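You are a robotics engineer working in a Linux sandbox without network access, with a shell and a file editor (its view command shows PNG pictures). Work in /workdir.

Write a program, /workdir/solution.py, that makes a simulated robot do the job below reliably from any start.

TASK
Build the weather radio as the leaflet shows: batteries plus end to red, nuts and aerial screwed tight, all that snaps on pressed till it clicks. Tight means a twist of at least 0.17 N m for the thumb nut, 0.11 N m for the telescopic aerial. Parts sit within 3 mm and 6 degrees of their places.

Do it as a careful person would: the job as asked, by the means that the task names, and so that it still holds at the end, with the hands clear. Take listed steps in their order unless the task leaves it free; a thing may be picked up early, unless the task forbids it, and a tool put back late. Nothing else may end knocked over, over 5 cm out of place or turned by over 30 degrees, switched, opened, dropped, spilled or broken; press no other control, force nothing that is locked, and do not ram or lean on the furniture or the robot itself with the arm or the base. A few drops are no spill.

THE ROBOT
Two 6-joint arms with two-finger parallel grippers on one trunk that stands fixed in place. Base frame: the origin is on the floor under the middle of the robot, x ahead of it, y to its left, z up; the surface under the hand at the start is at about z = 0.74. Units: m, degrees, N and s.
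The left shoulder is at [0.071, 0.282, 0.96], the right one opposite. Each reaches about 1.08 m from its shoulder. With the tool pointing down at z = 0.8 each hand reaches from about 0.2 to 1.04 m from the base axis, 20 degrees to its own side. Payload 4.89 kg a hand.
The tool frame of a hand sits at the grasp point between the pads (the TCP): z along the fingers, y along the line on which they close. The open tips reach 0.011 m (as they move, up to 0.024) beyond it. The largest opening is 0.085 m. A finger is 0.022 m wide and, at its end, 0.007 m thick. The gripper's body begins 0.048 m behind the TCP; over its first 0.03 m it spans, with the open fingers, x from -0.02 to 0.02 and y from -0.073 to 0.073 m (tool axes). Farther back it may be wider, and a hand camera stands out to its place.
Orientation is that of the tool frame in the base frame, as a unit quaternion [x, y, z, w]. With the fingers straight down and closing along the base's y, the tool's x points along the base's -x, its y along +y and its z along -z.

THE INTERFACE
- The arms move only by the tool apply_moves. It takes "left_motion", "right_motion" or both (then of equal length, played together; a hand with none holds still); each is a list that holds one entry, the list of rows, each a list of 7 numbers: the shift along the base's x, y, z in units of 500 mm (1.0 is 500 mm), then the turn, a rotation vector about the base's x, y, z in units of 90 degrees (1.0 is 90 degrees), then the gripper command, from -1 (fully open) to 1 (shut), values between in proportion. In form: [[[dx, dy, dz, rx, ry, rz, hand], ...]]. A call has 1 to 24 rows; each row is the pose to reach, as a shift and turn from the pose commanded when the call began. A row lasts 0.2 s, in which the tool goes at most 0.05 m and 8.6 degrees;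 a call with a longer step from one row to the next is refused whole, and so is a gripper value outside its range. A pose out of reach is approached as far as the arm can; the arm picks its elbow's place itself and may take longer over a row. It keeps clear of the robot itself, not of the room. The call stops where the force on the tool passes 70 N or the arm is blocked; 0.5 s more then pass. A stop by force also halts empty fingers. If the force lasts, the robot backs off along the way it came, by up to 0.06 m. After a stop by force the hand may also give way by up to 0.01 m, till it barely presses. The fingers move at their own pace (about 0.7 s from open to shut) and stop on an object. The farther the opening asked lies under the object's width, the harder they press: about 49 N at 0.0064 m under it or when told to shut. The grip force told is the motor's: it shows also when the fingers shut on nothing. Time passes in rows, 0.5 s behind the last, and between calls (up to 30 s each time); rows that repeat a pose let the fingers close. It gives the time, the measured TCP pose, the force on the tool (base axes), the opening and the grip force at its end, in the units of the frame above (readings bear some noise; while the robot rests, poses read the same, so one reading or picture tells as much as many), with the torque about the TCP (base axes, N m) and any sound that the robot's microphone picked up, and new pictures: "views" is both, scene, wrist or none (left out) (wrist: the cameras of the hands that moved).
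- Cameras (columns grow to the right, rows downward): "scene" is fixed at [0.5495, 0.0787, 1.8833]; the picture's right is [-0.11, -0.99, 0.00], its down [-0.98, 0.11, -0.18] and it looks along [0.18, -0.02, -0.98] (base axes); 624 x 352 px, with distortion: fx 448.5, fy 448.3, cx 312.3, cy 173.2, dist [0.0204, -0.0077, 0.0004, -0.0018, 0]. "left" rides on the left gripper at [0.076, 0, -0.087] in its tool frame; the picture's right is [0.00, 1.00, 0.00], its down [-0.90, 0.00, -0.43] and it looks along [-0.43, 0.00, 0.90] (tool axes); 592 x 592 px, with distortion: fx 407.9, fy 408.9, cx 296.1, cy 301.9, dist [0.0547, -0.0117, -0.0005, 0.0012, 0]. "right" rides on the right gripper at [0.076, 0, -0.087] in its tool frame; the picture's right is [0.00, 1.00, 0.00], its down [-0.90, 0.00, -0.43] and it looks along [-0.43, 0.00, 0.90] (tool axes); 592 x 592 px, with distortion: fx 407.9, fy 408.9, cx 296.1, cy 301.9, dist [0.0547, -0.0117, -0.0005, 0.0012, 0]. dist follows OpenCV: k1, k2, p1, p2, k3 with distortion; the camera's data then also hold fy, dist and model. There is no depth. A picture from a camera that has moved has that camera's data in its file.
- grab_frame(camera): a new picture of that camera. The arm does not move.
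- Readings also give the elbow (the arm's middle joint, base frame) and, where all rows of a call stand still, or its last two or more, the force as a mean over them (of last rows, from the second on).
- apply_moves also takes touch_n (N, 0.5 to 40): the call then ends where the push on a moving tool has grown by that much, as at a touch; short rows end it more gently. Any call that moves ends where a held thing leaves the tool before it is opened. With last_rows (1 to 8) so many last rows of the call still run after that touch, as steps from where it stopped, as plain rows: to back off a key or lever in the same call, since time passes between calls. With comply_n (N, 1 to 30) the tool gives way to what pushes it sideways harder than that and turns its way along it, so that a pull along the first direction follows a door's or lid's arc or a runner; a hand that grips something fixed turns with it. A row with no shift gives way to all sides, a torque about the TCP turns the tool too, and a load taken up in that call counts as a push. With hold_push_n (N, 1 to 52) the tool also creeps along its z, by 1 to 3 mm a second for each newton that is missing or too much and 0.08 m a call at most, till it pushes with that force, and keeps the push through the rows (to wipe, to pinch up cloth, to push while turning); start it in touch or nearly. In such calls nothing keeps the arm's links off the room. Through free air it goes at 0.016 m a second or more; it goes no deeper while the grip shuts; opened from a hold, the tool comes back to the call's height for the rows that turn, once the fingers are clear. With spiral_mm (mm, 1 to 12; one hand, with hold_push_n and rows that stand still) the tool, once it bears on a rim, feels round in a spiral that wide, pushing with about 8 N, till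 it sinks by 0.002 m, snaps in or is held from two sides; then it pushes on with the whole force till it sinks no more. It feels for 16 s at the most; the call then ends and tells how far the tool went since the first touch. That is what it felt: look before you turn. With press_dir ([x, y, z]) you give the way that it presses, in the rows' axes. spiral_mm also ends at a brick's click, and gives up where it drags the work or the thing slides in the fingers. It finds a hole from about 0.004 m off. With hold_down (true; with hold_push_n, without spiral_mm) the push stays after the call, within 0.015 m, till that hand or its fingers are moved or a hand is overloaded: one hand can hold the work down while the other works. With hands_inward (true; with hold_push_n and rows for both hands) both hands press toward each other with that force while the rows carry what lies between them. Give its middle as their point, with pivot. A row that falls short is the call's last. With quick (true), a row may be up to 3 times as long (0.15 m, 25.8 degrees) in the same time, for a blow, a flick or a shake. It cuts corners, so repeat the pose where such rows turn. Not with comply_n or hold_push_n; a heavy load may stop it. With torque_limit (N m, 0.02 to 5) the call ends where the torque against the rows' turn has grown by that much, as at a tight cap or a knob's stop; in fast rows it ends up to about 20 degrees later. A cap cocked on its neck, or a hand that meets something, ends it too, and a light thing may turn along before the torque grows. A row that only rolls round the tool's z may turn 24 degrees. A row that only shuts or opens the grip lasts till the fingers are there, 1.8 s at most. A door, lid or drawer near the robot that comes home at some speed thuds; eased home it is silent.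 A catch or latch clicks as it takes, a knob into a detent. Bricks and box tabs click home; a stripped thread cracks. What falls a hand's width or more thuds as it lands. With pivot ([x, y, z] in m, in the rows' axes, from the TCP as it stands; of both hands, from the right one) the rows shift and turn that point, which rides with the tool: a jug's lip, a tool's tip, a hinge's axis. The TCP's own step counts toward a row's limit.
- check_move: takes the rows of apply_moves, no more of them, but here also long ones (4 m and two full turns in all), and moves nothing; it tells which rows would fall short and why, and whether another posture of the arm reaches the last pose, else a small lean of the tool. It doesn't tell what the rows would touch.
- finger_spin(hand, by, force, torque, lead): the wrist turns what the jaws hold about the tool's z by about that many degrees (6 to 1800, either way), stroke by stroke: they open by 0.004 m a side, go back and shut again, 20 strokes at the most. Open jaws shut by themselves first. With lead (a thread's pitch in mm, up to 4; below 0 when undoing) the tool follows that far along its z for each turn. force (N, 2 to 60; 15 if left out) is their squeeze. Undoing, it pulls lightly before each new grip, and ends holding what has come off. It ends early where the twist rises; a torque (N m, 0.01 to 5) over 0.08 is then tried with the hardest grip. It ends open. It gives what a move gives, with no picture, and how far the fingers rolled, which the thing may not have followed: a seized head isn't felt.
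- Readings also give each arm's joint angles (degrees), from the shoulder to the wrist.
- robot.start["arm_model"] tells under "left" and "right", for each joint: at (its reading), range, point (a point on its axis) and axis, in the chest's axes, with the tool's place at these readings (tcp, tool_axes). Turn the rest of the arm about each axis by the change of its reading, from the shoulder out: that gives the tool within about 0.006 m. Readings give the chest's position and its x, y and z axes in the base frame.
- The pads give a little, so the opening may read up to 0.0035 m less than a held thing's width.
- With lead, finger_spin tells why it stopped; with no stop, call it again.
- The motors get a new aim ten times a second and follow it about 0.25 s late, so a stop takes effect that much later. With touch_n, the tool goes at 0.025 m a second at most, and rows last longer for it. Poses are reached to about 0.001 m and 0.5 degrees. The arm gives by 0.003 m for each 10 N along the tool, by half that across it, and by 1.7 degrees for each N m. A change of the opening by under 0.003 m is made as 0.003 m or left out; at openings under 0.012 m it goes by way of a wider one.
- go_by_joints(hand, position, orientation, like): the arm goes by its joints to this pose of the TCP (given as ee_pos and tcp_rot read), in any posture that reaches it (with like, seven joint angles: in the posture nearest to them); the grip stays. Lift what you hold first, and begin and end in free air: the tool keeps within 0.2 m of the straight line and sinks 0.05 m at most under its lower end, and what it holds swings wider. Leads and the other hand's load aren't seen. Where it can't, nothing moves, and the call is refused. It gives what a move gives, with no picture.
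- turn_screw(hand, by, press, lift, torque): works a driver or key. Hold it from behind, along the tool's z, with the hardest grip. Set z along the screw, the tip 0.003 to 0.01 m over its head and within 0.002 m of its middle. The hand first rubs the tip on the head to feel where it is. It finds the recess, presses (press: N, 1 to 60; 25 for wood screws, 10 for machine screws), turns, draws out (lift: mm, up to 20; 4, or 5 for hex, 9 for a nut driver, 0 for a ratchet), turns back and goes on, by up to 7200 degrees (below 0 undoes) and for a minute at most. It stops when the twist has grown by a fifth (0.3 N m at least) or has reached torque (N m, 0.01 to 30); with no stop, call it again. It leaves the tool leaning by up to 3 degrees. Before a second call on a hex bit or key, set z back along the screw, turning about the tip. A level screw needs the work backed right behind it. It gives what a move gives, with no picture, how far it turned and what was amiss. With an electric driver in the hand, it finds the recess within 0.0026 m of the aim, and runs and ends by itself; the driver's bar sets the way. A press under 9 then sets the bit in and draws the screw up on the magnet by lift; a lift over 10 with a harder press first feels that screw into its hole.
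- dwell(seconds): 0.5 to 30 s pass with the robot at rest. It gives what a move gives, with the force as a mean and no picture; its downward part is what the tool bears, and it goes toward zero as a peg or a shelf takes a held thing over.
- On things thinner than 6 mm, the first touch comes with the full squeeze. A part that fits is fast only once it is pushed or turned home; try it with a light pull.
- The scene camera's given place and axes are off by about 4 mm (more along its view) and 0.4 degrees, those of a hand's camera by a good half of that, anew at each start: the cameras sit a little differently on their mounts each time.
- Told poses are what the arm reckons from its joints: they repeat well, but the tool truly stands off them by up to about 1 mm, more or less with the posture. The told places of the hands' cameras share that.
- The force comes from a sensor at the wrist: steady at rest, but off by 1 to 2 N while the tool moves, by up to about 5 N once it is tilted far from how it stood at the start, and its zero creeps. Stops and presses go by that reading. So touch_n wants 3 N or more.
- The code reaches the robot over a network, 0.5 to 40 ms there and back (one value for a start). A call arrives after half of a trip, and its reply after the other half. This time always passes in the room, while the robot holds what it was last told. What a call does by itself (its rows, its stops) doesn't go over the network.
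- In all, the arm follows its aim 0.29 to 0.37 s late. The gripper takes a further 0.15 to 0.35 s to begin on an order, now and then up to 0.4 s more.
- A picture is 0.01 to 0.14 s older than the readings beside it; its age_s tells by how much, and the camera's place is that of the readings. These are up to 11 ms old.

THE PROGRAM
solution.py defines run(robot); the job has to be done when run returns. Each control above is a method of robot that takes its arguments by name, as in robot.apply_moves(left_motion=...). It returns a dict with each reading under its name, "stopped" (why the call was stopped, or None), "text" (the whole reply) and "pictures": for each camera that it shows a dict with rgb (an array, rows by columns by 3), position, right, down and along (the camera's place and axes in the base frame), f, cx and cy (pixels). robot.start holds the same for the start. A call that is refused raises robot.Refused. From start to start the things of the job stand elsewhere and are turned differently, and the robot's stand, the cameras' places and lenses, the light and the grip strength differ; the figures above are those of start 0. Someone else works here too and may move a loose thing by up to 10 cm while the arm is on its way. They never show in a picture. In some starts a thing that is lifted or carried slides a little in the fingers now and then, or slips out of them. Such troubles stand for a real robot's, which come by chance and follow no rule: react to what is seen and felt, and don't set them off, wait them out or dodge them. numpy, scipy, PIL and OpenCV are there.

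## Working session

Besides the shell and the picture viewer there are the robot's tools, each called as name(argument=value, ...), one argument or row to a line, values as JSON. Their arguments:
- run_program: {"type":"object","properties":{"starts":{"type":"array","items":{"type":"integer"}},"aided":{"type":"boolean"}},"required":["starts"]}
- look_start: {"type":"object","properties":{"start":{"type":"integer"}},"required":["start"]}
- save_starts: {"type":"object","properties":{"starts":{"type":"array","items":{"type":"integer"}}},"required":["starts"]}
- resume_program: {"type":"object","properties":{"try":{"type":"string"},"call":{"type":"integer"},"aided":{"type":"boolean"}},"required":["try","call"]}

Start 0 reads:
time_s: 0.0
left_ee_pos: [0.6434, 0.3309, 1.0047]
left_tcp_rot: [0.001, 1.0, -0.001, 0.001]
left_force: [0.0, 0.0, 0.0]
left_wrist_torque: [0.0, 0.0, 0.0]
left_grip_width: 0.0853
left_grasp_force: 0.1
left_joint angles: [-4.5, 14.0, 0.0, 94.7, 108.7, 89.9, -4.5]
left_elbow: [0.1631, 0.4209, 1.3722]
right_ee_pos: [0.5883, -0.2118, 1.0353]
right_tcp_rot: [0.0, 1.0, -0.001, 0.0]
right_force: [0.0, 0.0, 0.0]
right_wrist_torque: [0.0, 0.0, 0.0]
right_grip_width: 0.0853
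right_grasp_force: 0.1
right_joint angles: [7.9, 9.9, 0.0, 95.0, 104.9, 90.1, 7.9]
right_elbow: [0.132, -0.4032, 1.3788]
chest position: [-0.0001, 0.0, 0.9599]
chest axes: [[1.0, 0.0, 0.0], [0.0, 1.0, 0.0], [0.0, 0.0, 1.0]]
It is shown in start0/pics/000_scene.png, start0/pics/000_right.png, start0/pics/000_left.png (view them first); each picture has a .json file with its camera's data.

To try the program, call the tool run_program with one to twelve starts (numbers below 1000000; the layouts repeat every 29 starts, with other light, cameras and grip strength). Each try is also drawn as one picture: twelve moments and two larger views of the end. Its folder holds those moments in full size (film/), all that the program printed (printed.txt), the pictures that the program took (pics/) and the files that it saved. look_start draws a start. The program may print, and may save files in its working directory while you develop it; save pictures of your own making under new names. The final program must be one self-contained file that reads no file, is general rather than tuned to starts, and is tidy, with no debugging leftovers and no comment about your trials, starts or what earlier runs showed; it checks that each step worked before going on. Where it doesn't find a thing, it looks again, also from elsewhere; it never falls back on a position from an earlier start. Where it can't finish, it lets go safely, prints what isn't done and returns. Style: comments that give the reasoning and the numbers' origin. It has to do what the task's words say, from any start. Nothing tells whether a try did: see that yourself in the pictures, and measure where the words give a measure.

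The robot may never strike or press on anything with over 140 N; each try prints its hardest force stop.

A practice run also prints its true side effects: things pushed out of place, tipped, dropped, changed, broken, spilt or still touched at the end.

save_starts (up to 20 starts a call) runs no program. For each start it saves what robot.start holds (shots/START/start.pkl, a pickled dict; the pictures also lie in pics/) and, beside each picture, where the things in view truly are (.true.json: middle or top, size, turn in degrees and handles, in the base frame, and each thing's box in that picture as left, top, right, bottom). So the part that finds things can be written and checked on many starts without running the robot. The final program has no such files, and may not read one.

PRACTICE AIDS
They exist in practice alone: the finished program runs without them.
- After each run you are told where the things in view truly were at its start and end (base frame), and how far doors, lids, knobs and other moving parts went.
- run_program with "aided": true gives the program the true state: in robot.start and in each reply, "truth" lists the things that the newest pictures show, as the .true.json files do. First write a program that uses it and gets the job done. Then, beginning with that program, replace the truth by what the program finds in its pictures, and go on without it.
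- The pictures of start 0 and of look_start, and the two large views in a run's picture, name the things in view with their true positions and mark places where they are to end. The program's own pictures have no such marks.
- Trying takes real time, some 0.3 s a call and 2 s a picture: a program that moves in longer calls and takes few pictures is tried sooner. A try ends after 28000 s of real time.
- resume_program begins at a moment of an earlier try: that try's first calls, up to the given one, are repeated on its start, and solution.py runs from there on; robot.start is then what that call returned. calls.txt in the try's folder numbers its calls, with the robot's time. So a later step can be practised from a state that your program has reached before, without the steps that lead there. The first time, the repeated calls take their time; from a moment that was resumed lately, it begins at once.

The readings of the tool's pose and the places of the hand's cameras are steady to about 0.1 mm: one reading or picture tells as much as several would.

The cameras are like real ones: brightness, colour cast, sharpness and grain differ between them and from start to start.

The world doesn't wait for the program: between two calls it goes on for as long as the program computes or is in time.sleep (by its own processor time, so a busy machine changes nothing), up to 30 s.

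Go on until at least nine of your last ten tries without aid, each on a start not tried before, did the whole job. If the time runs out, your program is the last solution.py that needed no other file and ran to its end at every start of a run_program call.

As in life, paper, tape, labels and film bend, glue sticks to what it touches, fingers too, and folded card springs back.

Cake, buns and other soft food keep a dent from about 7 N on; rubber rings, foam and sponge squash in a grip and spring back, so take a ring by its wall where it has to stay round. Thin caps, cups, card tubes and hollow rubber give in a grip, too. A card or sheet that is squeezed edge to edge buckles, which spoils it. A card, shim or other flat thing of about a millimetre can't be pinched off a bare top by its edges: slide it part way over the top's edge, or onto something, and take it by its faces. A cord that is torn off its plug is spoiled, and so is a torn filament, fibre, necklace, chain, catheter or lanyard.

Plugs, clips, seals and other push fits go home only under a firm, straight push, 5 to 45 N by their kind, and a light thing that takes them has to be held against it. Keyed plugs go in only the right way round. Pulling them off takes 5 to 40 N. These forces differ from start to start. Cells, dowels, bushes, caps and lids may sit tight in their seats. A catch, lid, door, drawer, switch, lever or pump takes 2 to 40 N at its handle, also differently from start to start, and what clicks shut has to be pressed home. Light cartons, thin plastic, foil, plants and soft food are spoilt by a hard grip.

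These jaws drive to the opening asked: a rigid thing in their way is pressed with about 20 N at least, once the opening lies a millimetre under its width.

```bash
cd /workdir; ls -laR . | head -50; cat start0/pics/*.json; nproc; free -g; python3 -c "import cv2, scipy, numpy; print(cv2.__version__, scipy.__version__, numpy.__version__)"; pip list 2>/dev/null
```

```text
.:
total 16
drwxr-xr-x  4 agent agent 4096 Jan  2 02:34 .
drwxr-xr-x 22 root  root  4096 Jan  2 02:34 ..
drwxr-xr-x  2 agent agent 4096 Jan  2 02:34 pics
drwxr-xr-x  3 agent agent 4096 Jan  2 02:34 start0

./pics:
total 8
drwxr-xr-x 2 agent agent 4096 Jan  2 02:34 .
drwxr-xr-x 4 agent agent 4096 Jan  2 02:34 ..

./start0:
total 12
drwxr-xr-x 3 agent agent 4096 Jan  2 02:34 .
drwxr-xr-x 4 agent agent 4096 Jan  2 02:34 ..
drwxr-xr-x 2 agent agent 4096 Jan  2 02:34 pics

./start0/pics:
total 1124
drwxr-xr-x 2 agent agent   4096 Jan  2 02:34 .
drwxr-xr-x 3 agent agent   4096 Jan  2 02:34 ..
-rw-r--r-- 1 agent agent    272 Jan  1  1970 000_left.json
-rw-r--r-- 1 agent agent 364463 Jan  1  1970 000_left.png
-rw-r--r-- 1 agent agent    276 Jan  1  1970 000_right.json
-rw-r--r-- 1 agent agent 399160 Jan  1  1970 000_right.png
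-rw-r--r-- 1 agent agent    278 Jan  1  1970 000_scene.json
-rw-r--r-- 1 agent agent 363207 Jan  1  1970 000_scene.png
{"position": [0.567, 0.3302, 1.0914], "right": [0.0003, 1.0, -0.0017], "down": [0.902, 0.0005, 0.4318], "along": [0.4318, -0.0017, -0.902], "f": 407.9, "cx": 296.1, "cy": 301.9, "fy": 408.9, "dist": [0.0547, -0.0117, -0.0005, 0.0012, 0], "model": "radial", "age_s": 0.031}{"position": [0.5138, -0.2109, 1.1228], "right": [-0.001, 1.0, -0.0007], "down": [0.9027, 0.0013, 0.4304], "along": [0.4304, -0.0003, -0.9027], "f": 407.9, "cx": 296.1, "cy": 301.9, "fy": 408.9, "dist": [0.0547, -0.0117, -0.0005, 0.0012, 0], "model": "radial", "age_s": 0.041}{"position": [0.5495, 0.0787, 1.8833], "right": [-0.1121, -0.9937, 0.0], "down": [-0.9772, 0.1102, -0.1816], "along": [0.1805, -0.0204, -0.9834], "f": 448.5, "cx": 312.3, "cy": 173.2, "fy": 448.3, "dist": [0.0204, -0.0077, 0.0004, -0.0018, 0], "model": "radial", "age_s": 0.079}2
               total        used        free      shared  buff/cache   available
Mem:               3           0           3           0           0           3
Swap:              0           0           0
4.12.0 1.16.1 2.3.5
```

View /workdir/start0/pics/000_scene.png

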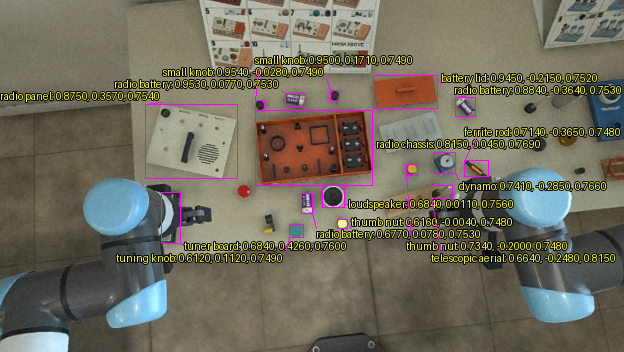

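View /workdir/start0/pics/000_right.png

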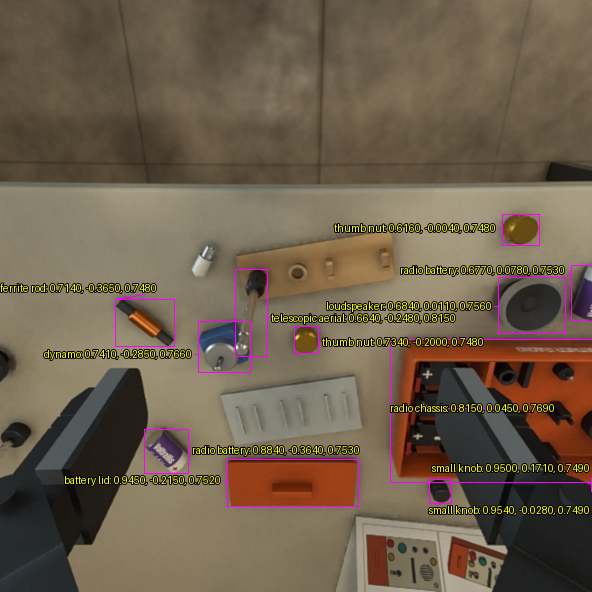

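View /workdir/start0/pics/000_left.png

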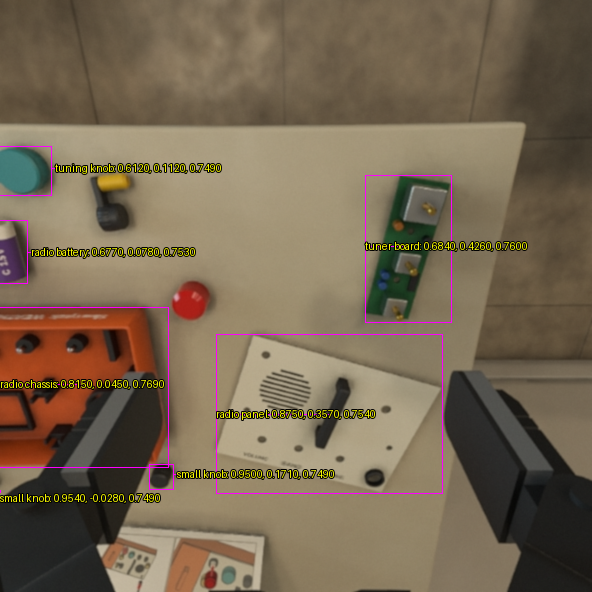

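save_starts(
  starts=[0,1,2,3,4,5,6,7,8,9,10,11,12,13,14],
)

```text
shots/0: start.pkl, pics/000_scene.true.json, pics/000_right.true.json, pics/000_left.true.json
shots/1: start.pkl, pics/000_scene.true.json, pics/000_right.true.json, pics/000_left.true.json
shots/2: start.pkl, pics/000_scene.true.json, pics/000_right.true.json, pics/000_left.true.json
shots/3: start.pkl, pics/000_scene.true.json, pics/000_right.true.json, pics/000_left.true.json
shots/4: start.pkl, pics/000_scene.true.json, pics/000_right.true.json, pics/000_left.true.json
shots/5: start.pkl, pics/000_scene.true.json, pics/000_right.true.json, pics/000_left.true.json
shots/6: start.pkl, pics/000_scene.true.json, pics/000_right.true.json, pics/000_left.true.json
shots/7: start.pkl, pics/000_scene.true.json, pics/000_right.true.json, pics/000_left.true.json
shots/8: start.pkl, pics/000_scene.true.json, pics/000_right.true.json, pics/000_left.true.json
shots/9: start.pkl, pics/000_scene.true.json, pics/000_right.true.json, pics/000_left.true.json
shots/10: start.pkl, pics/000_scene.true.json, pics/000_right.true.json, pics/000_left.true.json
shots/11: start.pkl, pics/000_scene.true.json, pics/000_right.true.json, pics/000_left.true.json
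shots/12: start.pkl, pics/000_scene.true.json, pics/000_right.true.json, pics/000_left.true.json
shots/13: start.pkl, pics/000_scene.true.json, pics/000_right.true.json, pics/000_left.true.json
shots/14: start.pkl, pics/000_scene.true.json, pics/000_right.true.json, pics/000_left.true.json
```

look_start(
  start=1,
)

```text
time_s: 0.0
left_ee_pos: [0.5369, 0.2799, 1.0549]
left_tcp_rot: [0.0, 1.0, 0.0, 0.001]
left_force: [0.0, 0.0, 0.0]
left_wrist_torque: [0.0, 0.0, 0.0]
left_grip_width: 0.0851
left_grasp_force: 0.1
left_joint angles: [0.7, -0.5, 0.0, 103.5, 103.0, 90.0, 0.7]
left_elbow: [0.0559, 0.4132, 1.3852]
right_ee_pos: [0.5721, -0.2986, 1.0485]
right_tcp_rot: [0.0, 1.0, 0.0, 0.0]
right_force: [0.0, 0.0, 0.0]
right_wrist_torque: [0.0, 0.0, 0.0]
right_grip_width: 0.0851
right_grasp_force: 0.1
right_joint angles: [-1.4, 3.9, 0.0, 100.0, 103.8, 90.0, -1.4]
right_elbow: [0.089, -0.414, 1.3839]
chest position: [0.0, -0.0, 0.96]
chest axes: [[1.0, 0.0, 0.0], [0.0, 1.0, 0.0], [0.0, 0.0, 1.0]]
pictures: runs/002_start1/pics/000_scene.png, runs/002_start1/pics/000_right.png, runs/002_start1/pics/000_left.png
```

```bash
cd /workdir; ls -R shots/0 runs; cat shots/0/pics/000_scene.true.json; python3 -c "
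import pickle
d=pickle.load(open('shots/0/start.pkl','rb'))
for k,v in d.items():
    if k=='pictures':
        for c,p in v.items(): print(c,{a:(b if a!='rgb' else b.shape) for a,b in p.items()})
    else: print(repr(k),v)
"
```

```text
runs:
002_start1

runs/002_start1:
pics

runs/002_start1/pics:
000_left.json
000_left.png
000_right.json
000_right.png
000_scene.json
000_scene.png

shots/0:
pics
start.pkl

shots/0/pics:
000_left.json
000_left.png
000_left.true.json
000_right.json
000_right.png
000_right.true.json
000_scene.json
000_scene.png
000_scene.true.json
{"time_s": 0.0, "things": [{"name": "radio chassis", "centre": [0.815, 0.045, 0.769], "size": [0.28, 0.16, 0.058], "yaw": -90.0, "tilt": 0, "foot_top_z": [0.74, 0.798], "box": [255, 110, 372, 185]}, {"name": "loudspeaker", "centre": [0.684, 0.011, 0.756], "size": [0.054, 0.054, 0.033], "yaw": -25.0, "tilt": 0, "foot_top_z": [0.74, 0.773], "box": [322, 185, 344, 207]}, {"name": "dynamo", "centre": [0.741, -0.285, 0.766], "size": [0.04, 0.04, 0.053], "yaw": 19.0, "tilt": 0, "foot_top_z": [0.74, 0.793], "box": [433, 152, 455, 173]}, {"name": "tuner board", "centre": [0.684, 0.426, 0.76], "size": [0.128, 0.042, 0.041], "yaw": 171.0, "tilt": 0, "foot_top_z": [0.74, 0.781], "box": [161, 192, 180, 243]}, {"name": "radio panel", "centre": [0.875, 0.357, 0.754], "size": [0.203, 0.16, 0.028], "yaw": 72.0, "tilt": 0, "foot_top_z": [0.74, 0.768], "box": [145, 104, 237, 178]}, {"name": "ferrite rod", "centre": [0.714, -0.365, 0.748], "size": [0.066, 0.016, 0.016], "yaw": 44.0, "tilt": 0, "foot_top_z": [0.74, 0.756], "box": [464, 160, 488, 176]}, {"name": "radio battery", "centre": [0.953, 0.077, 0.753], "size": [0.05, 0.026, 0.026], "yaw": -106.0, "tilt": 0, "foot_top_z": [0.74, 0.766], "box": [285, 93, 305, 106]}, {"name":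 "radio battery", "centre": [0.677, 0.078, 0.753], "size": [0.05, 0.026, 0.026], "yaw": 178.0, "tilt": 0, "foot_top_z": [0.74, 0.766], "box": [301, 193, 312, 213]}, {"name": "radio battery", "centre": [0.884, -0.364, 0.753], "size": [0.05, 0.026, 0.026], "yaw": 33.0, "tilt": 6, "foot_top_z": [0.739, 0.767], "box": [455, 97, 475, 116]}, {"name": "battery lid", "centre": [0.945, -0.215, 0.752], "size": [0.075, 0.16, 0.024], "yaw": 0.0, "tilt": 0, "foot_top_z": [0.74, 0.764], "box": [373, 75, 437, 108]}, {"name": "thumb nut", "centre": [0.616, -0.004, 0.748], "size": [0.025, 0.025, 0.016], "yaw": -154.0, "tilt": 0, "foot_top_z": [0.74, 0.756], "box": [337, 219, 347, 228]}, {"name": "thumb nut", "centre": [0.734, -0.2, 0.748], "size": [0.025, 0.025, 0.016], "yaw": 36.0, "tilt": 0, "foot_top_z": [0.74, 0.756], "box": [406, 164, 417, 175]}, {"name": "telescopic aerial", "centre": [0.664, -0.248, 0.815], "size": [0.018, 0.018, 0.134], "yaw": -80.0, "tilt": 0, "foot_top_z": [0.748, 0.882], "box": [431, 185, 452, 198]}, {"name": "small knob", "centre": [0.954, -0.028, 0.749], "size": [0.022, 0.022, 0.017], "yaw": -105.0, "tilt": 0, "foot_top_z": [0.74, 0.757], "box": [330, 90, 339, 101]}, {"name": "small knob", "centre": [0.95, 0.171, 0.749], "size": [0.022, 0.022, 0.017], "yaw": -15.0, "tilt": 0, "foot_top_z": [0.74, 0.757], "box": [255, 100, 264, 110]}, {"name": "tuning knob", "centre": [0.612, 0.112, 0.749], "size": [0.034, 0.034, 0.017], "yaw": 38.0, "tilt": 0, "foot_top_z": [0.74, 0.757], "box": [289, 224, 303, 237]}]}'stopped' None
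'text' time_s: 0.0
left_ee_pos: [0.6434, 0.3309, 1.0047]
left_tcp_rot: [0.001, 1.0, -0.001, 0.001]
left_force: [0.0, 0.0, 0.0]
left_wrist_torque: [0.0, 0.0, 0.0]
left_grip_width: 0.0853
left_grasp_force: 0.1
left_joint angles: [-4.5, 14.0, 0.0, 94.7, 108.7, 89.9, -4.5]
left_elbow: [0.1631, 0.4209, 1.3722]
right_ee_pos: [0.5883, -0.2118, 1.0353]
right_tcp_rot: [0.0, 1.0, -0.001, 0.0]
right_force: [0.0, 0.0, 0.0]
right_wrist_torque: [0.0, 0.0, 0.0]
right_grip_width: 0.0853
right_grasp_force: 0.1
right_joint angles: [7.9, 9.9, 0.0, 95.0, 104.9, 90.1, 7.9]
right_elbow: [0.132, -0.4032, 1.3788]
chest position: [-0.0001, 0.0, 0.9599]
chest axes: [[1.0, 0.0, 0.0], [0.0, 1.0, 0.0], [0.0, 0.0, 1.0]]
'time_s' 0.0
'left_ee_pos' [0.6434, 0.3309, 1.0047]
'left_tcp_rot' [0.001, 1.0, -0.001, 0.001]
'left_force' [0.0, 0.0, 0.0]
'left_wrist_torque' [0.0, 0.0, 0.0]
'left_grip_width' 0.0853
'left_grasp_force' 0.1
'left_joint angles' [-4.5, 14.0, 0.0, 94.7, 108.7, 89.9, -4.5]
'left_elbow' [0.1631, 0.4209, 1.3722]
'right_ee_pos' [0.5883, -0.2118, 1.0353]
'right_tcp_rot' [0.0, 1.0, -0.001, 0.0]
'right_force' [0.0, 0.0, 0.0]
'right_wrist_torque' [0.0, 0.0, 0.0]
'right_grip_width' 0.0853
'right_grasp_force' 0.1
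'right_joint angles' [7.9, 9.9, 0.0, 95.0, 104.9, 90.1, 7.9]
'right_elbow' [0.132, -0.4032, 1.3788]
'chest position' [-0.0001, 0.0, 0.9599]
'chest axes' [[1.0, 0.0, 0.0], [0.0, 1.0, 0.0], [0.0, 0.0, 1.0]]
scene {'position': array([0.5495, 0.0787, 1.8833]), 'right': array([-0.1121, -0.9937,  0.    ]), 'down': array([-0.9772,  0.1102, -0.1816]), 'along': array([ 0.1805, -0.0204, -0.9834]), 'f': 448.5, 'cx': 312.3, 'cy': 173.2, 'fy': 448.3, 'dist': array([ 0.0204, -0.0077,  0.0004, -0.0018,  0.    ]), 'model': 'radial', 'age_s': 0.079, 'rgb': (352, 624, 3)}
right {'position': array([ 0.5138, -0.2109,  1.1228]), 'right': array([-1.e-03,  1.e+00, -7.e-04]), 'down': array([0.9027, 0.0013, 0.4304]), 'along': array([ 4.304e-01, -3.000e-04, -9.027e-01]), 'f': 407.9, 'cx': 296.1, 'cy': 301.9, 'fy': 408.9, 'dist': array([ 0.0547, -0.0117, -0.0005,  0.0012,  0.    ]), 'model': 'radial', 'age_s': 0.041, 'rgb': (592, 592, 3)}
left {'position': array([0.567 , 0.3302, 1.0914]), 'right': array([ 3.0e-04,  1.0e+00, -1.7e-03]), 'down': array([9.020e-01, 5.000e-04, 4.318e-01]), 'along': array([ 0.4318, -0.0017, -0.902 ]), 'f': 407.9, 'cx': 296.1, 'cy': 301.9, 'fy': 408.9, 'dist': array([ 0.0547, -0.0117, -0.0005,  0.0012,  0.    ]), 'model': 'radial', 'age_s': 0.031, 'rgb': (592, 592, 3)}
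'arm_model' {'left': {'at': [-4.47, 14.01, 0.0, 94.66, 108.74, 89.91, -4.53], 'range': [[-170.0, 170.0], [-95.0, 112.0], [0.0, 0.0], [2.0, 164.0], [-66.0, 273.0], [-170.0, 170.0], [-175.0, 175.0]], 'point': [[0.06, 0.42, 0.0], [0.0708, 0.2824, 0.0], [0.0708, 0.2824, 0.0], [0.1631, 0.421, 0.4124], [0.5334, 0.45, 0.2868], [0.5433, 0.3234, 0.2868], [0.6431, 0.331, 0.187]], 'axis': [[0.0, 0.0, -1.0], [-0.078, 0.997, 0.0], [0.0, 0.0, 0.0], [-0.078, 0.997, 0.0], [0.078, -0.997, 0.0], [0.997, 0.078, 0.0011], [-0.0012, 0.0015, 1.0]], 'slides': [False, False, False, False, False, False, False], 'tcp': [0.6433, 0.3308, 0.0449], 'tool_axes': [[-1.0, 0.001, -0.0012], [0.001, 1.0, -0.0015], [0.0012, -0.0015, -1.0]]}, 'right': {'at': [7.89, 9.93, 0.0, 95.04, 104.94, 90.05, 7.85], 'range': [[-170.0, 170.0], [-95.0, 112.0], [0.0, 0.0], [2.0, 164.0], [-66.0, 273.0], [-170.0, 170.0], [-175.0, 175.0]], 'point': [[0.06, -0.42, 0.0], [0.0411, -0.2833, 0.0], [0.0411, -0.2833, 0.0], [0.1316, -0.403, 0.4186], [0.5067, -0.351, 0.3174], [0.4893, -0.2252, 0.3174], [0.5883, -0.2116, 0.2174]], 'axis': [[0.0, 0.0, 1.0], [-0.1373, 0.9905, 0.0], [0.0, 0.0, 0.0], [-0.1373, 0.9905, 0.0], [0.1373, -0.9905, 0.0], [-0.9905, -0.1373, 0.0004], [-0.0002, -0.0009, -1.0]], 'slides': [False, False, False, False, False, False, False], 'tcp': [0.5883, -0.2117, 0.0754], 'tool_axes': [[-1.0, -0.0006, 0.0002], [-0.0006, 1.0, -0.0009], [-0.0002, -0.0009, -1.0]]}}
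```

View /workdir/runs/002_start1/pics/000_scene.png

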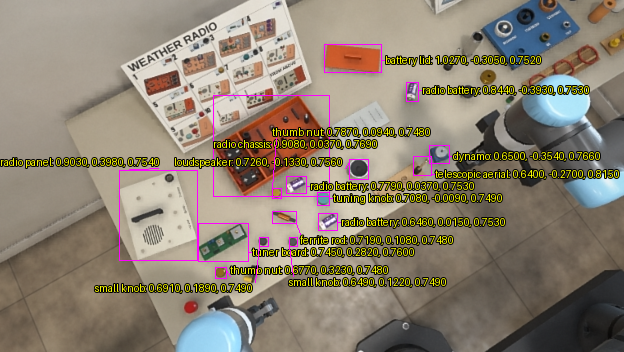

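save_starts(
  starts=[15,16,17,18,19,20,21,22,23,24,25,26,27,28],
)

```text
shots/15: start.pkl, pics/000_scene.true.json, pics/000_right.true.json, pics/000_left.true.json
shots/16: start.pkl, pics/000_scene.true.json, pics/000_right.true.json, pics/000_left.true.json
shots/17: start.pkl, pics/000_scene.true.json, pics/000_right.true.json, pics/000_left.true.json
shots/18: start.pkl, pics/000_scene.true.json, pics/000_right.true.json, pics/000_left.true.json
shots/19: start.pkl, pics/000_scene.true.json, pics/000_right.true.json, pics/000_left.true.json
shots/20: start.pkl, pics/000_scene.true.json, pics/000_right.true.json, pics/000_left.true.json
shots/21: start.pkl, pics/000_scene.true.json, pics/000_right.true.json, pics/000_left.true.json
shots/22: start.pkl, pics/000_scene.true.json, pics/000_right.true.json, pics/000_left.true.json
shots/23: start.pkl, pics/000_scene.true.json, pics/000_right.true.json, pics/000_left.true.json
shots/24: start.pkl, pics/000_scene.true.json, pics/000_right.true.json, pics/000_left.true.json
shots/25: start.pkl, pics/000_scene.true.json, pics/000_right.true.json, pics/000_left.true.json
shots/26: start.pkl, pics/000_scene.true.json, pics/000_right.true.json, pics/000_left.true.json
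shots/27: start.pkl, pics/000_scene.true.json, pics/000_right.true.json, pics/000_left.true.json
shots/28: start.pkl, pics/000_scene.true.json, pics/000_right.true.json, pics/000_left.true.json
```

```bash
cd /workdir; mkdir -p dev; cat > dev/mont.py <<'E'
import pickle,numpy as np,cv2,sys
ims=[pickle.load(open(f'shots/{i}/start.pkl','rb'))['pictures']['scene']['rgb'] for i in range(15)]
print([i.shape for i in ims])
ims=[cv2.resize(i,(624,352)) for i in ims]
cv2.imwrite('dev/m.png',np.vstack([np.hstack(ims[3*r:3*r+3]) for r in range(5)])[:,:,::-1])
E
python3 dev/mont.py
```

```text
[(352, 624, 3), (352, 624, 3), (352, 624, 3), (352, 624, 3), (352, 624, 3), (352, 624, 3), (352, 624, 3), (352, 624, 3), (352, 624, 3), (352, 624, 3), (352, 624, 3), (352, 624, 3), (352, 624, 3), (352, 624, 3), (352, 624, 3)]
```

View /workdir/dev/m.png

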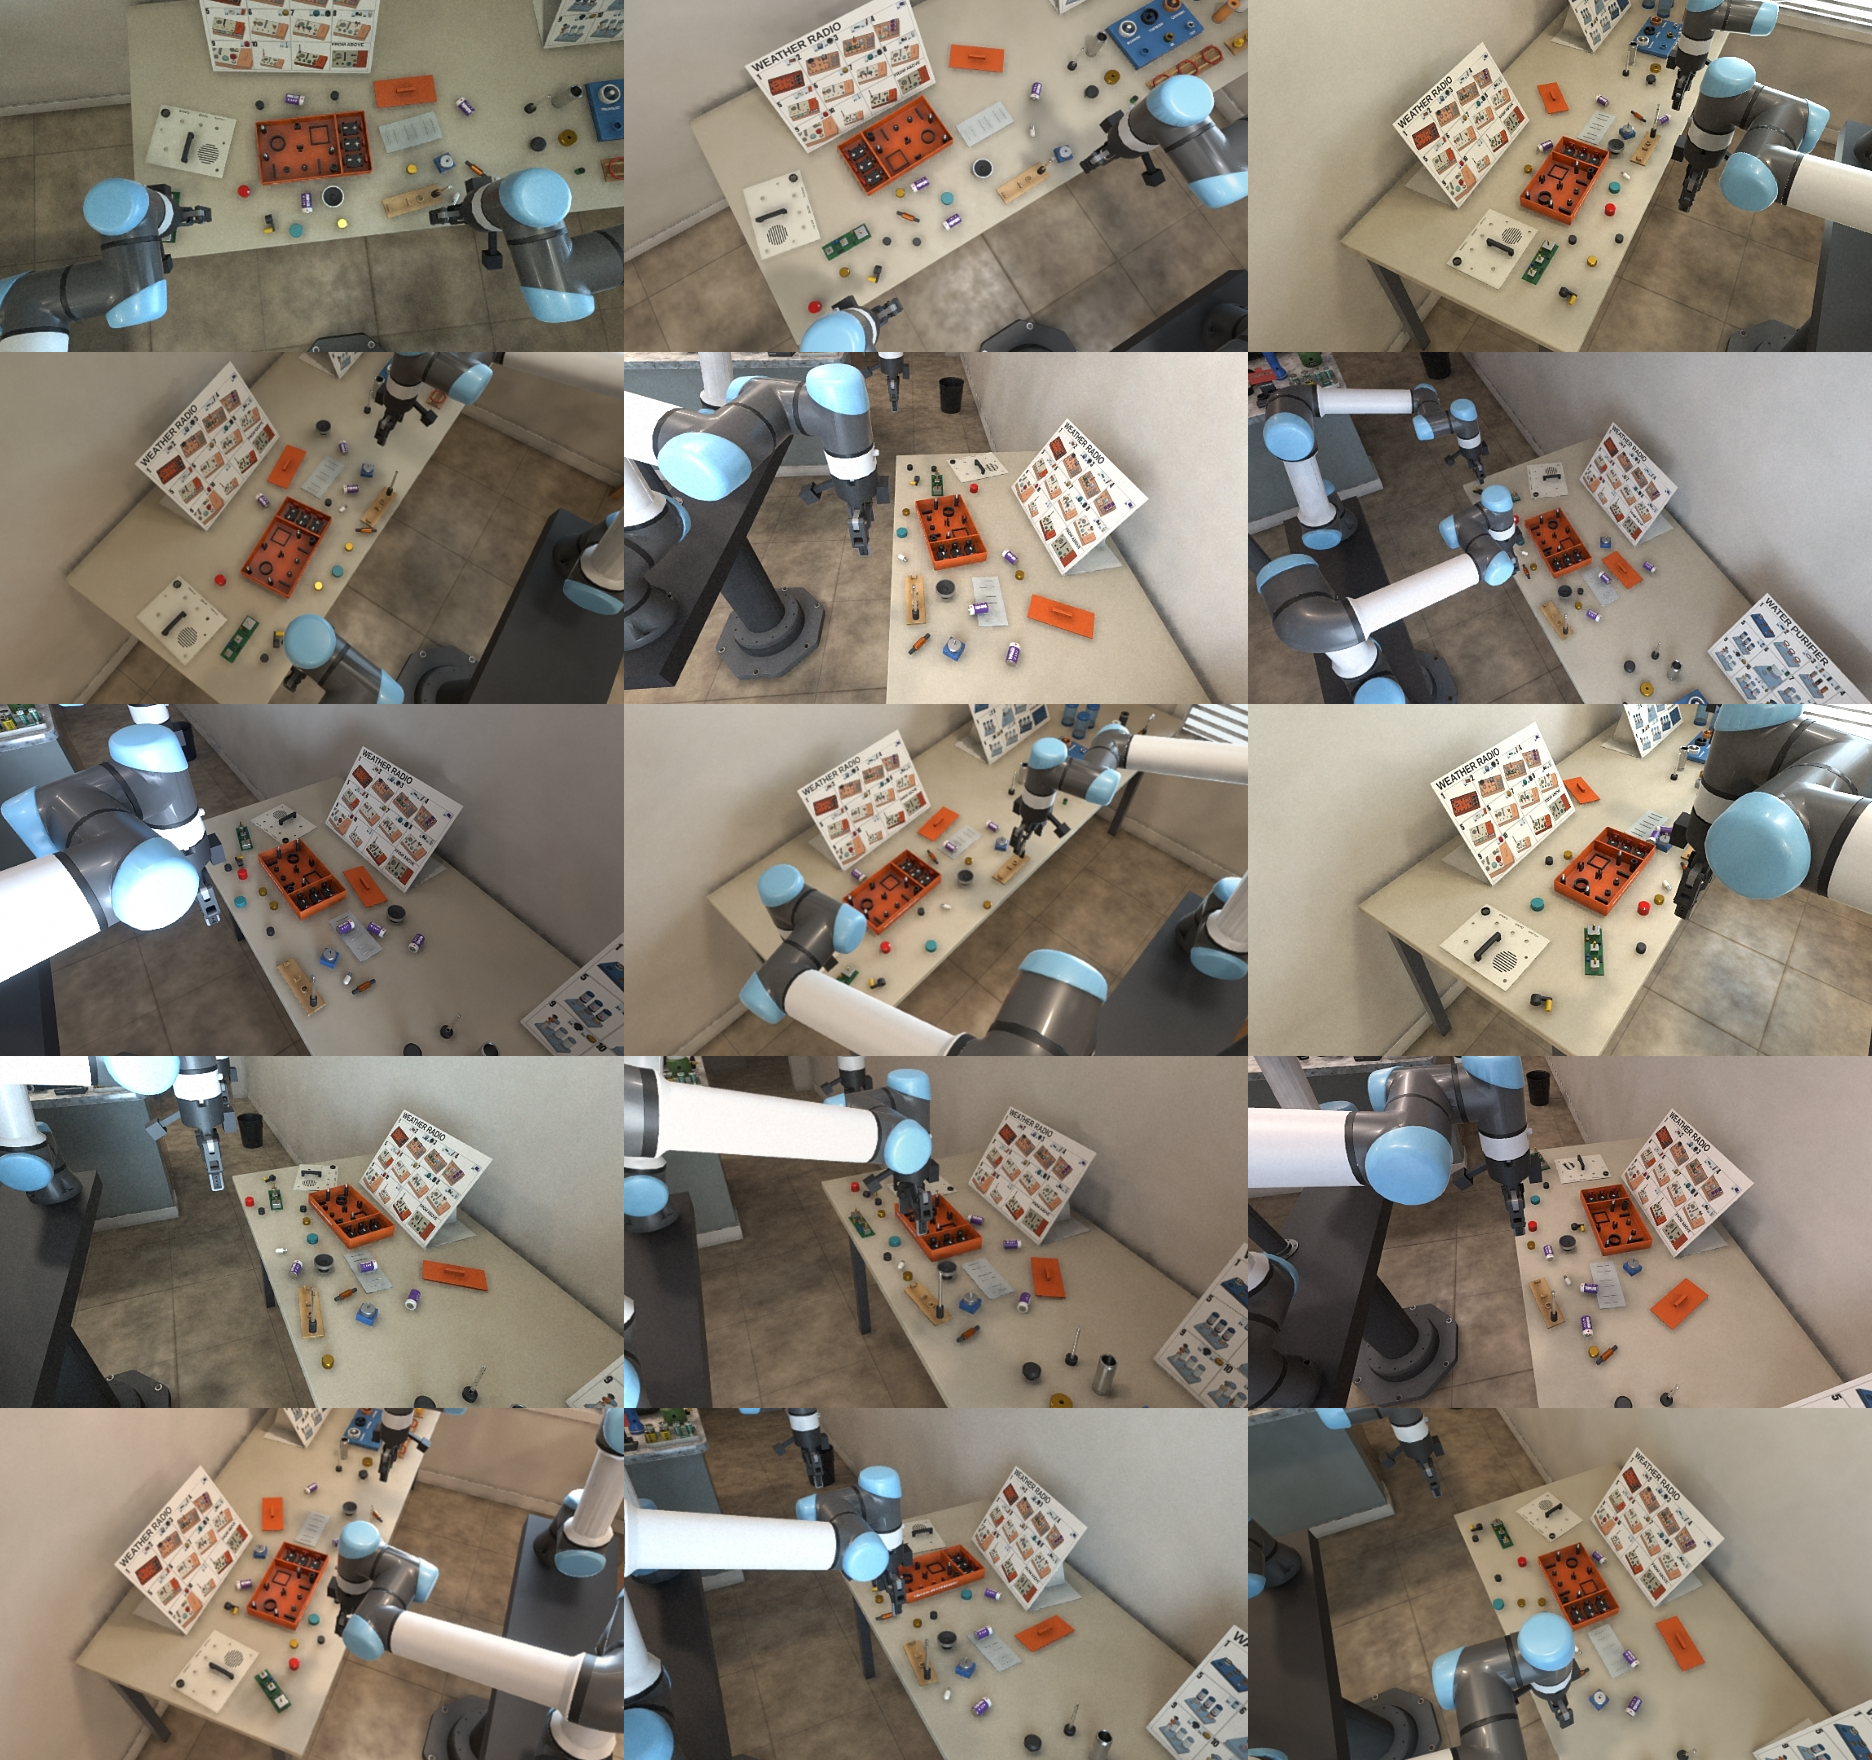

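```bash
cd /workdir; cat > dev/stats.py <<'E'
import json,glob,numpy as np,collections,pickle
T=collections.defaultdict(list)
for s in range(29):
    seen={}
    for c in ['scene','left','right']:
        for t in json.load(open(f'shots/{s}/pics/000_{c}.true.json'))['things']:
            seen[(t['name'],tuple(t['centre']))]=t
    for t in seen.values(): T[t['name']].append((s,t))
for n,l in T.items():
    C=np.array([t['centre'] for s,t in l]); 
    print(n,len(l),C.min(0),C.max(0),set(tuple(t['size']) for s,t in l),sorted(set(t['tilt'] for s,t in l)), set(k for s,t in l for k in t))
for n in ['radio chassis','radio panel','battery lid','tuner board','telescopic aerial']:
    print(n)
    print([(s,t['centre'][:2],t['yaw']) for s,t in T[n]])
print([ (s,t['centre'],t['tilt']) for s,t in T['radio battery'] if t['tilt']])
for s in range(29):
    d=pickle.load(open(f'shots/{s}/start.pkl','rb'))
    p=d['pictures']
    print(s,d['left_ee_pos'],d['right_ee_pos'],d['chest position'],p['scene']['position'],p['scene']['f'],p['left']['f'],p['right']['f'],p['left']['rgb'].shape,p['left']['dist'][:2])
E
python3 dev/stats.py
```

```text
radio chassis 29 [ 0.788 -0.12   0.769] [0.939 0.095 0.769] {(0.28, 0.16, 0.058)} [0] {'name', 'foot_top_z', 'centre', 'size', 'tilt', 'yaw', 'box'}
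loudspeaker 29 [ 0.608 -0.5    0.756] [1.031 0.011 0.756] {(0.054, 0.054, 0.033)} [0] {'name', 'foot_top_z', 'centre', 'size', 'tilt', 'yaw', 'box'}
dynamo 29 [ 0.615 -0.532  0.766] [0.96  0.053 0.766] {(0.04, 0.04, 0.053)} [0] {'name', 'foot_top_z', 'centre', 'size', 'tilt', 'yaw', 'box'}
tuner board 29 [ 0.62  -0.021  0.76 ] [0.957 0.474 0.76 ] {(0.128, 0.042, 0.041)} [0] {'name', 'foot_top_z', 'centre', 'size', 'tilt', 'yaw', 'box'}
radio panel 29 [0.789 0.235 0.754] [0.957 0.411 0.754] {(0.203, 0.16, 0.028)} [0] {'name', 'foot_top_z', 'centre', 'size', 'tilt', 'yaw', 'box'}
ferrite rod 29 [ 0.597 -0.495  0.748] [0.914 0.108 0.754] {(0.066, 0.016, 0.016)} [0, 12, 56, 151] {'name', 'foot_top_z', 'centre', 'size', 'tilt', 'yaw', 'box'}
radio battery 87 [ 0.64  -0.541  0.753] [1.078 0.212 0.758] {(0.05, 0.026, 0.026)} [0, 3, 6, 11, 12, 14, 15, 79, 101, 103, 115, 122, 135] {'name', 'foot_top_z', 'centre', 'size', 'tilt', 'yaw', 'box'}
battery lid 29 [ 0.945 -0.439  0.752] [ 1.099 -0.034  0.752] {(0.075, 0.16, 0.024)} [0] {'name', 'foot_top_z', 'centre', 'size', 'tilt', 'yaw', 'box'}
thumb nut 58 [ 0.599 -0.477  0.748] [1.061 0.34  0.748] {(0.025, 0.025, 0.016)} [0] {'name', 'foot_top_z', 'centre', 'size', 'tilt', 'yaw', 'box'}
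telescopic aerial 29 [ 0.626 -0.427  0.815] [ 0.758 -0.201  0.815] {(0.018, 0.018, 0.134)} [0] {'name', 'foot_top_z', 'centre', 'size', 'tilt', 'yaw', 'box'}
small knob 58 [ 0.613 -0.255  0.749] [1.028 0.385 0.749] {(0.022, 0.022, 0.017)} [0] {'name', 'foot_top_z', 'centre', 'size', 'tilt', 'yaw', 'box'}
tuning knob 29 [ 0.612 -0.195  0.749] [0.898 0.256 0.749] {(0.034, 0.034, 0.017)} [0] {'name', 'foot_top_z', 'centre', 'size', 'tilt', 'yaw', 'box'}
radio chassis
[(0, [0.815, 0.045], -90.0), (1, [0.908, 0.037], 92.0), (2, [0.875, 0.049], -90.0), (3, [0.788, 0.007], -83.0), (4, [0.808, -0.12], -80.0), (5, [0.79, -0.024], -92.0), (6, [0.865, 0.095], -90.0), (7, [0.848, 0.047], -90.0), (8, [0.815, -0.105], -90.0), (9, [0.939, 0.035], -84.0), (10, [0.815, 0.095], -90.0), (11, [0.917, -0.029], 91.0), (12, [0.815, -0.005], -90.0), (13, [0.841, 0.071], 2.0), (14, [0.898, -0.03], -92.0), (15, [0.802, -0.034], -94.0), (16, [0.806, -0.031], -88.0), (17, [0.858, -0.089], -88.0), (18, [0.802, -0.004], -89.0), (19, [0.815, 0.095], -90.0), (20, [0.81, 0.087], -88.0), (21, [0.802, -0.001], -89.0), (22, [0.868, 0.085], -89.0), (23, [0.815, -0.105], -90.0), (24, [0.815, -0.005], -90.0), (25, [0.825, 0.094], 3.0), (26, [0.81, -0.005], -88.0), (27, [0.849, 0.078], -179.0), (28, [0.855, 0.051], -95.0)]
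radio panel
[(0, [0.875, 0.357], 72.0), (1, [0.903, 0.398], -10.0), (2, [0.948, 0.341], 89.0), (3, [0.912, 0.35], -6.0), (4, [0.957, 0.251], -165.0), (5, [0.918, 0.309], -110.0), (6, [0.955, 0.378], -79.0), (7, [0.887, 0.314], 98.0), (8, [0.909, 0.252], -1.0), (9, [0.941, 0.332], 65.0), (10, [0.884, 0.358], 3.0), (11, [0.888, 0.284], 0.0), (12, [0.895, 0.331], 82.0), (13, [0.889, 0.322], -97.0), (14, [0.952, 0.295], -74.0), (15, [0.861, 0.24], -92.0), (16, [0.884, 0.26], -86.0), (17, [0.947, 0.239], 11.0), (18, [0.901, 0.311], -76.0), (19, [0.921, 0.371], -95.0), (20, [0.885, 0.39], -84.0), (21, [0.92, 0.311], -91.0), (22, [0.929, 0.411], -154.0), (23, [0.789, 0.235], -92.0), (24, [0.885, 0.297], -82.0), (25, [0.92, 0.354], 96.0), (26, [0.869, 0.326], -100.0), (27, [0.878, 0.315], -93.0), (28, [0.929, 0.3], 1.0)]
battery lid
[(0, [0.945, -0.215], 0.0), (1, [1.027, -0.305], 143.0), (2, [1.091, -0.283], 42.0), (3, [0.962, -0.229], 11.0), (4, [1.071, -0.439], 65.0), (5, [0.949, -0.247], 6.0), (6, [1.022, -0.034], 171.0), (7, [0.952, -0.276], 7.0), (8, [1.098, -0.417], -123.0), (9, [1.093, -0.304], 55.0), (10, [0.984, -0.232], -31.0), (11, [0.999, -0.367], -63.0), (12, [0.998, -0.275], 25.0), (13, [1.001, -0.302], -84.0), (14, [1.085, -0.335], 174.0), (15, [1.039, -0.381], 5.0), (16, [0.966, -0.422], -169.0), (17, [1.073, -0.414], 10.0), (18, [0.972, -0.298], -10.0), (19, [1.009, -0.193], 67.0), (20, [0.968, -0.111], 174.0), (21, [1.0, -0.32], -121.0), (22, [1.099, -0.213], -113.0), (23, [1.051, -0.43], -79.0), (24, [1.043, -0.316], 3.0), (25, [0.945, -0.165], 0.0), (26, [0.952, -0.256], -178.0), (27, [1.018, -0.297], 25.0), (28, [1.085, -0.265], 4.0)]
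tuner board
[(0, [0.684, 0.426], 171.0), (1, [0.745, 0.282], -91.0), (2, [0.814, 0.326], -90.0), (3, [0.741, 0.301], -88.0), (4, [0.789, 0.139], -93.0), (5, [0.703, 0.284], -5.0), (6, [0.796, 0.378], -104.0), (7, [0.73, 0.37], -79.0), (8, [0.709, 0.138], -57.0), (9, [0.745, 0.227], -100.0), (10, [0.62, 0.215], 91.0), (11, [0.728, 0.37], -78.0), (12, [0.721, 0.329], 147.0), (13, [0.711, 0.307], -86.0), (14, [0.76, 0.288], 90.0), (15, [0.68, 0.347], -170.0), (16, [0.659, 0.274], -59.0), (17, [0.755, 0.184], -91.0), (18, [0.701, 0.283], -66.0), (19, [0.687, 0.386], -76.0), (20, [0.738, 0.405], 83.0), (21, [0.668, 0.399], -1.0), (22, [0.74, 0.196], 84.0), (23, [0.957, -0.021], 101.0), (24, [0.737, 0.222], -96.0), (25, [0.724, 0.474], -15.0), (26, [0.708, 0.353], -94.0), (27, [0.683, 0.242], -97.0), (28, [0.851, 0.434], -9.0)]
telescopic aerial
[(0, [0.664, -0.248], -80.0), (1, [0.64, -0.27], -88.0), (2, [0.708, -0.252], -92.0), (3, [0.626, -0.329], -92.0), (4, [0.698, -0.422], -89.0), (5, [0.637, -0.371], -85.0), (6, [0.689, -0.273], -88.0), (7, [0.639, -0.353], -88.0), (8, [0.641, -0.413], -92.0), (9, [0.677, -0.345], -104.0), (10, [0.663, -0.248], -83.0), (11, [0.652, -0.346], -78.0), (12, [0.651, -0.31], -91.0), (13, [0.636, -0.302], -96.0), (14, [0.688, -0.317], -86.0), (15, [0.636, -0.398], -99.0), (16, [0.645, -0.413], -87.0), (17, [0.758, -0.383], -89.0), (18, [0.648, -0.328], -90.0), (19, [0.648, -0.228], -90.0), (20, [0.675, -0.201], -78.0), (21, [0.631, -0.306], -105.0), (22, [0.692, -0.212], -95.0), (23, [0.688, -0.427], -89.0), (24, [0.667, -0.346], -103.0), (25, [0.63, -0.263], -91.0), (26, [0.632, -0.285], -95.0), (27, [0.631, -0.338], -86.0), (28, [0.698, -0.278], -90.0)]
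[(0, [0.884, -0.364, 0.753], 6), (7, [0.84, -0.214, 0.758], 3), (8, [0.768, -0.306, 0.753], 101), (8, [0.757, -0.354, 0.755], 135), (9, [0.937, -0.346, 0.753], 103), (9, [0.885, -0.208, 0.758], 3), (10, [0.867, -0.297, 0.753], 122), (11, [0.765, -0.278, 0.755], 15), (13, [0.839, -0.234, 0.758], 3), (17, [1.014, -0.383, 0.753], 115), (18, [0.751, -0.401, 0.753], 12), (19, [0.84, -0.166, 0.758], 3), (24, [0.848, -0.279, 0.758], 3), (25, [0.73, -0.049, 0.753], 79), (26, [0.811, -0.227, 0.758], 11), (27, [0.792, -0.139, 0.754], 14)]
0 [0.6434, 0.3309, 1.0047] [0.5883, -0.2118, 1.0353] [-0.0001, 0.0, 0.9599] [0.5495 0.0787 1.8833] 448.5 407.9 407.9 (592, 592, 3) [ 0.0547 -0.0117]
1 [0.5369, 0.2799, 1.0549] [0.5721, -0.2986, 1.0485] [0.0, -0.0, 0.96] [0.5334 0.1374 1.8995] 425.0 407.9 407.9 (592, 592, 3) [ 0.0547 -0.0117]
2 [0.5146, 0.2221, 1.08] [0.6321, -0.1442, 1.0182] [0.0001, 0.0, 0.96] [0.4766 0.8956 1.8182] 472.6 407.9 407.9 (592, 592, 3) [ 0.0547 -0.0117]
3 [0.5376, 0.2529, 0.9973] [0.6794, -0.3254, 1.0443] [0.0001, 0.0001, 0.96] [0.4887 0.3098 1.8635] 388.9 407.9 407.9 (592, 592, 3) [ 0.0547 -0.0117]
4 [0.6515, 0.2341, 1.023] [0.6148, -0.4246, 1.061] [-0.0, -0.0, 0.9601] [ 0.7184 -0.8997  1.5345] 342.8 407.9 407.9 (592, 592, 3) [ 0.0547 -0.0117]
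5 [0.582, 0.1949, 1.0444] [0.5153, -0.2207, 1.0747] [-0.0001, 0.0001, 0.9599] [ 0.2774 -1.0034  2.2498] 472.6 407.9 407.9 (592, 592, 3) [ 0.0547 -0.0117]
6 [0.6117, 0.2819, 1.0863] [0.5434, -0.1383, 1.0853] [0.0001, 0.0, 0.96] [ 0.4997 -0.577   1.5655] 350.0 407.9 407.9 (592, 592, 3) [ 0.0547 -0.0117]
7 [0.6722, 0.4238, 1.0419] [0.5342, -0.1698, 1.0536] [0.0002, 0.0, 0.9601] [0.1441 0.5903 1.9636] 472.6 407.9 407.9 (592, 592, 3) [ 0.0547 -0.0117]
8 [0.5372, 0.1617, 1.0596] [0.6699, -0.3683, 1.0416] [0.0001, -0.0002, 0.96] [0.4753 0.6137 1.5001] 392.8 407.9 407.9 (592, 592, 3) [ 0.0547 -0.0117]
9 [0.6255, 0.3477, 1.0355] [0.5351, -0.1672, 1.0787] [-0.0, 0.0001, 0.9601] [ 0.5085 -0.807   1.4012] 350.0 407.9 407.9 (592, 592, 3) [ 0.0547 -0.0117]
10 [0.6827, 0.385, 1.0193] [0.6164, -0.2076, 1.0087] [-0.0001, -0.0001, 0.96] [ 0.3025 -0.9836  1.5366] 472.6 407.9 407.9 (592, 592, 3) [ 0.0547 -0.0117]
11 [0.5427, 0.1405, 1.0532] [0.5954, -0.279, 1.0839] [-0.0002, 0.0001, 0.9598] [ 0.5901 -0.7323  1.5279] 314.3 407.9 407.9 (592, 592, 3) [ 0.0547 -0.0117]
12 [0.5621, 0.1979, 1.0183] [0.6121, -0.26, 1.091] [-0.0, 0.0001, 0.96] [0.4264 0.7694 1.9723] 472.6 407.9 407.9 (592, 592, 3) [ 0.0547 -0.0117]
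13 [0.5512, 0.2819, 1.0643] [0.5655, -0.2592, 1.0047] [-0.0, -0.0002, 0.9599] [ 0.302  -1.0242  1.6816] 472.6 407.9 407.9 (592, 592, 3) [ 0.0547 -0.0117]
14 [0.6003, 0.2753, 1.0564] [0.655, -0.3703, 0.9995] [0.0001, -0.0001, 0.96] [ 0.5882 -0.5533  1.7306] 351.1 407.9 407.9 (592, 592, 3) [ 0.0547 -0.0117]
15 [0.5487, 0.1142, 1.0227] [0.6666, -0.4108, 1.0761] [-0.0, -0.0, 0.9601] [0.5614 0.0367 1.8493] 350.7 407.9 407.9 (592, 592, 3) [ 0.0547 -0.0117]
16 [0.681, 0.2133, 1.0149] [0.5337, -0.276, 1.0545] [0.0001, 0.0001, 0.9602] [ 0.4742 -0.8971  1.3915] 419.3 407.9 407.9 (592, 592, 3) [ 0.0547 -0.0117]
17 [0.5464, 0.1262, 1.0683] [0.585, -0.2729, 0.9866] [0.0, 0.0002, 0.9599] [0.5277 0.6732 1.4426] 423.6 407.9 407.9 (592, 592, 3) [ 0.0547 -0.0117]
18 [0.5301, 0.1815, 1.0905] [0.6139, -0.2618, 1.0255] [-0.0, 0.0001, 0.96] [0.5936 0.5348 1.7287] 420.0 407.9 407.9 (592, 592, 3) [ 0.0547 -0.0117]
19 [0.5471, 0.261, 1.0092] [0.653, -0.2844, 1.0096] [0.0, 0.0002, 0.9599] [0.6453 0.6052 1.7183] 330.2 407.9 407.9 (592, 592, 3) [ 0.0547 -0.0117]
20 [0.5387, 0.2744, 1.0031] [0.6238, -0.2868, 1.0634] [0.0001, 0.0002, 0.9601] [0.536  0.6311 1.6916] 336.5 407.9 407.9 (592, 592, 3) [ 0.0547 -0.0117]
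21 [0.5472, 0.1219, 1.0284] [0.5635, -0.2925, 1.0602] [0.0001, 0.0003, 0.96] [0.6531 0.7651 1.5077] 353.2 407.9 407.9 (592, 592, 3) [ 0.0547 -0.0117]
22 [0.7005, 0.3618, 1.0177] [0.644, -0.1857, 1.0741] [-0.0, 0.0, 0.9599] [ 0.3635 -1.0157  1.5551] 472.6 407.9 407.9 (592, 592, 3) [ 0.0547 -0.0117]
23 [0.5536, 0.0831, 1.0643] [0.6273, -0.3562, 1.0709] [-0.0, -0.0, 0.96] [0.5643 0.2049 1.8594] 371.2 407.9 407.9 (592, 592, 3) [ 0.0547 -0.0117]
24 [0.6342, 0.2431, 0.9863] [0.5496, -0.2287, 1.0354] [-0.0001, 0.0001, 0.96] [ 0.5971 -0.6034  1.7002] 321.2 407.9 407.9 (592, 592, 3) [ 0.0547 -0.0117]
25 [0.5224, 0.3053, 1.0075] [0.5412, -0.1455, 1.0859] [0.0001, 0.0, 0.9598] [ 0.5563 -0.5888  1.5746] 372.8 407.9 407.9 (592, 592, 3) [ 0.0547 -0.0117]
26 [0.6635, 0.2292, 1.045] [0.7024, -0.3528, 1.0508] [-0.0001, -0.0001, 0.96] [0.219  1.0053 1.6266] 472.6 407.9 407.9 (592, 592, 3) [ 0.0547 -0.0117]
27 [0.7126, 0.2663, 0.9959] [0.6082, -0.2226, 1.047] [-0.0, -0.0, 0.96] [ 0.259  -0.9437  1.708 ] 472.6 407.9 407.9 (592, 592, 3) [ 0.0547 -0.0117]
28 [0.6904, 0.3744, 0.9864] [0.5649, -0.1903, 1.0679] [-0.0001, -0.0002, 0.9598] [ 0.4717 -0.5995  1.536 ] 345.4 407.9 407.9 (592, 592, 3) [ 0.0547 -0.0117]
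```

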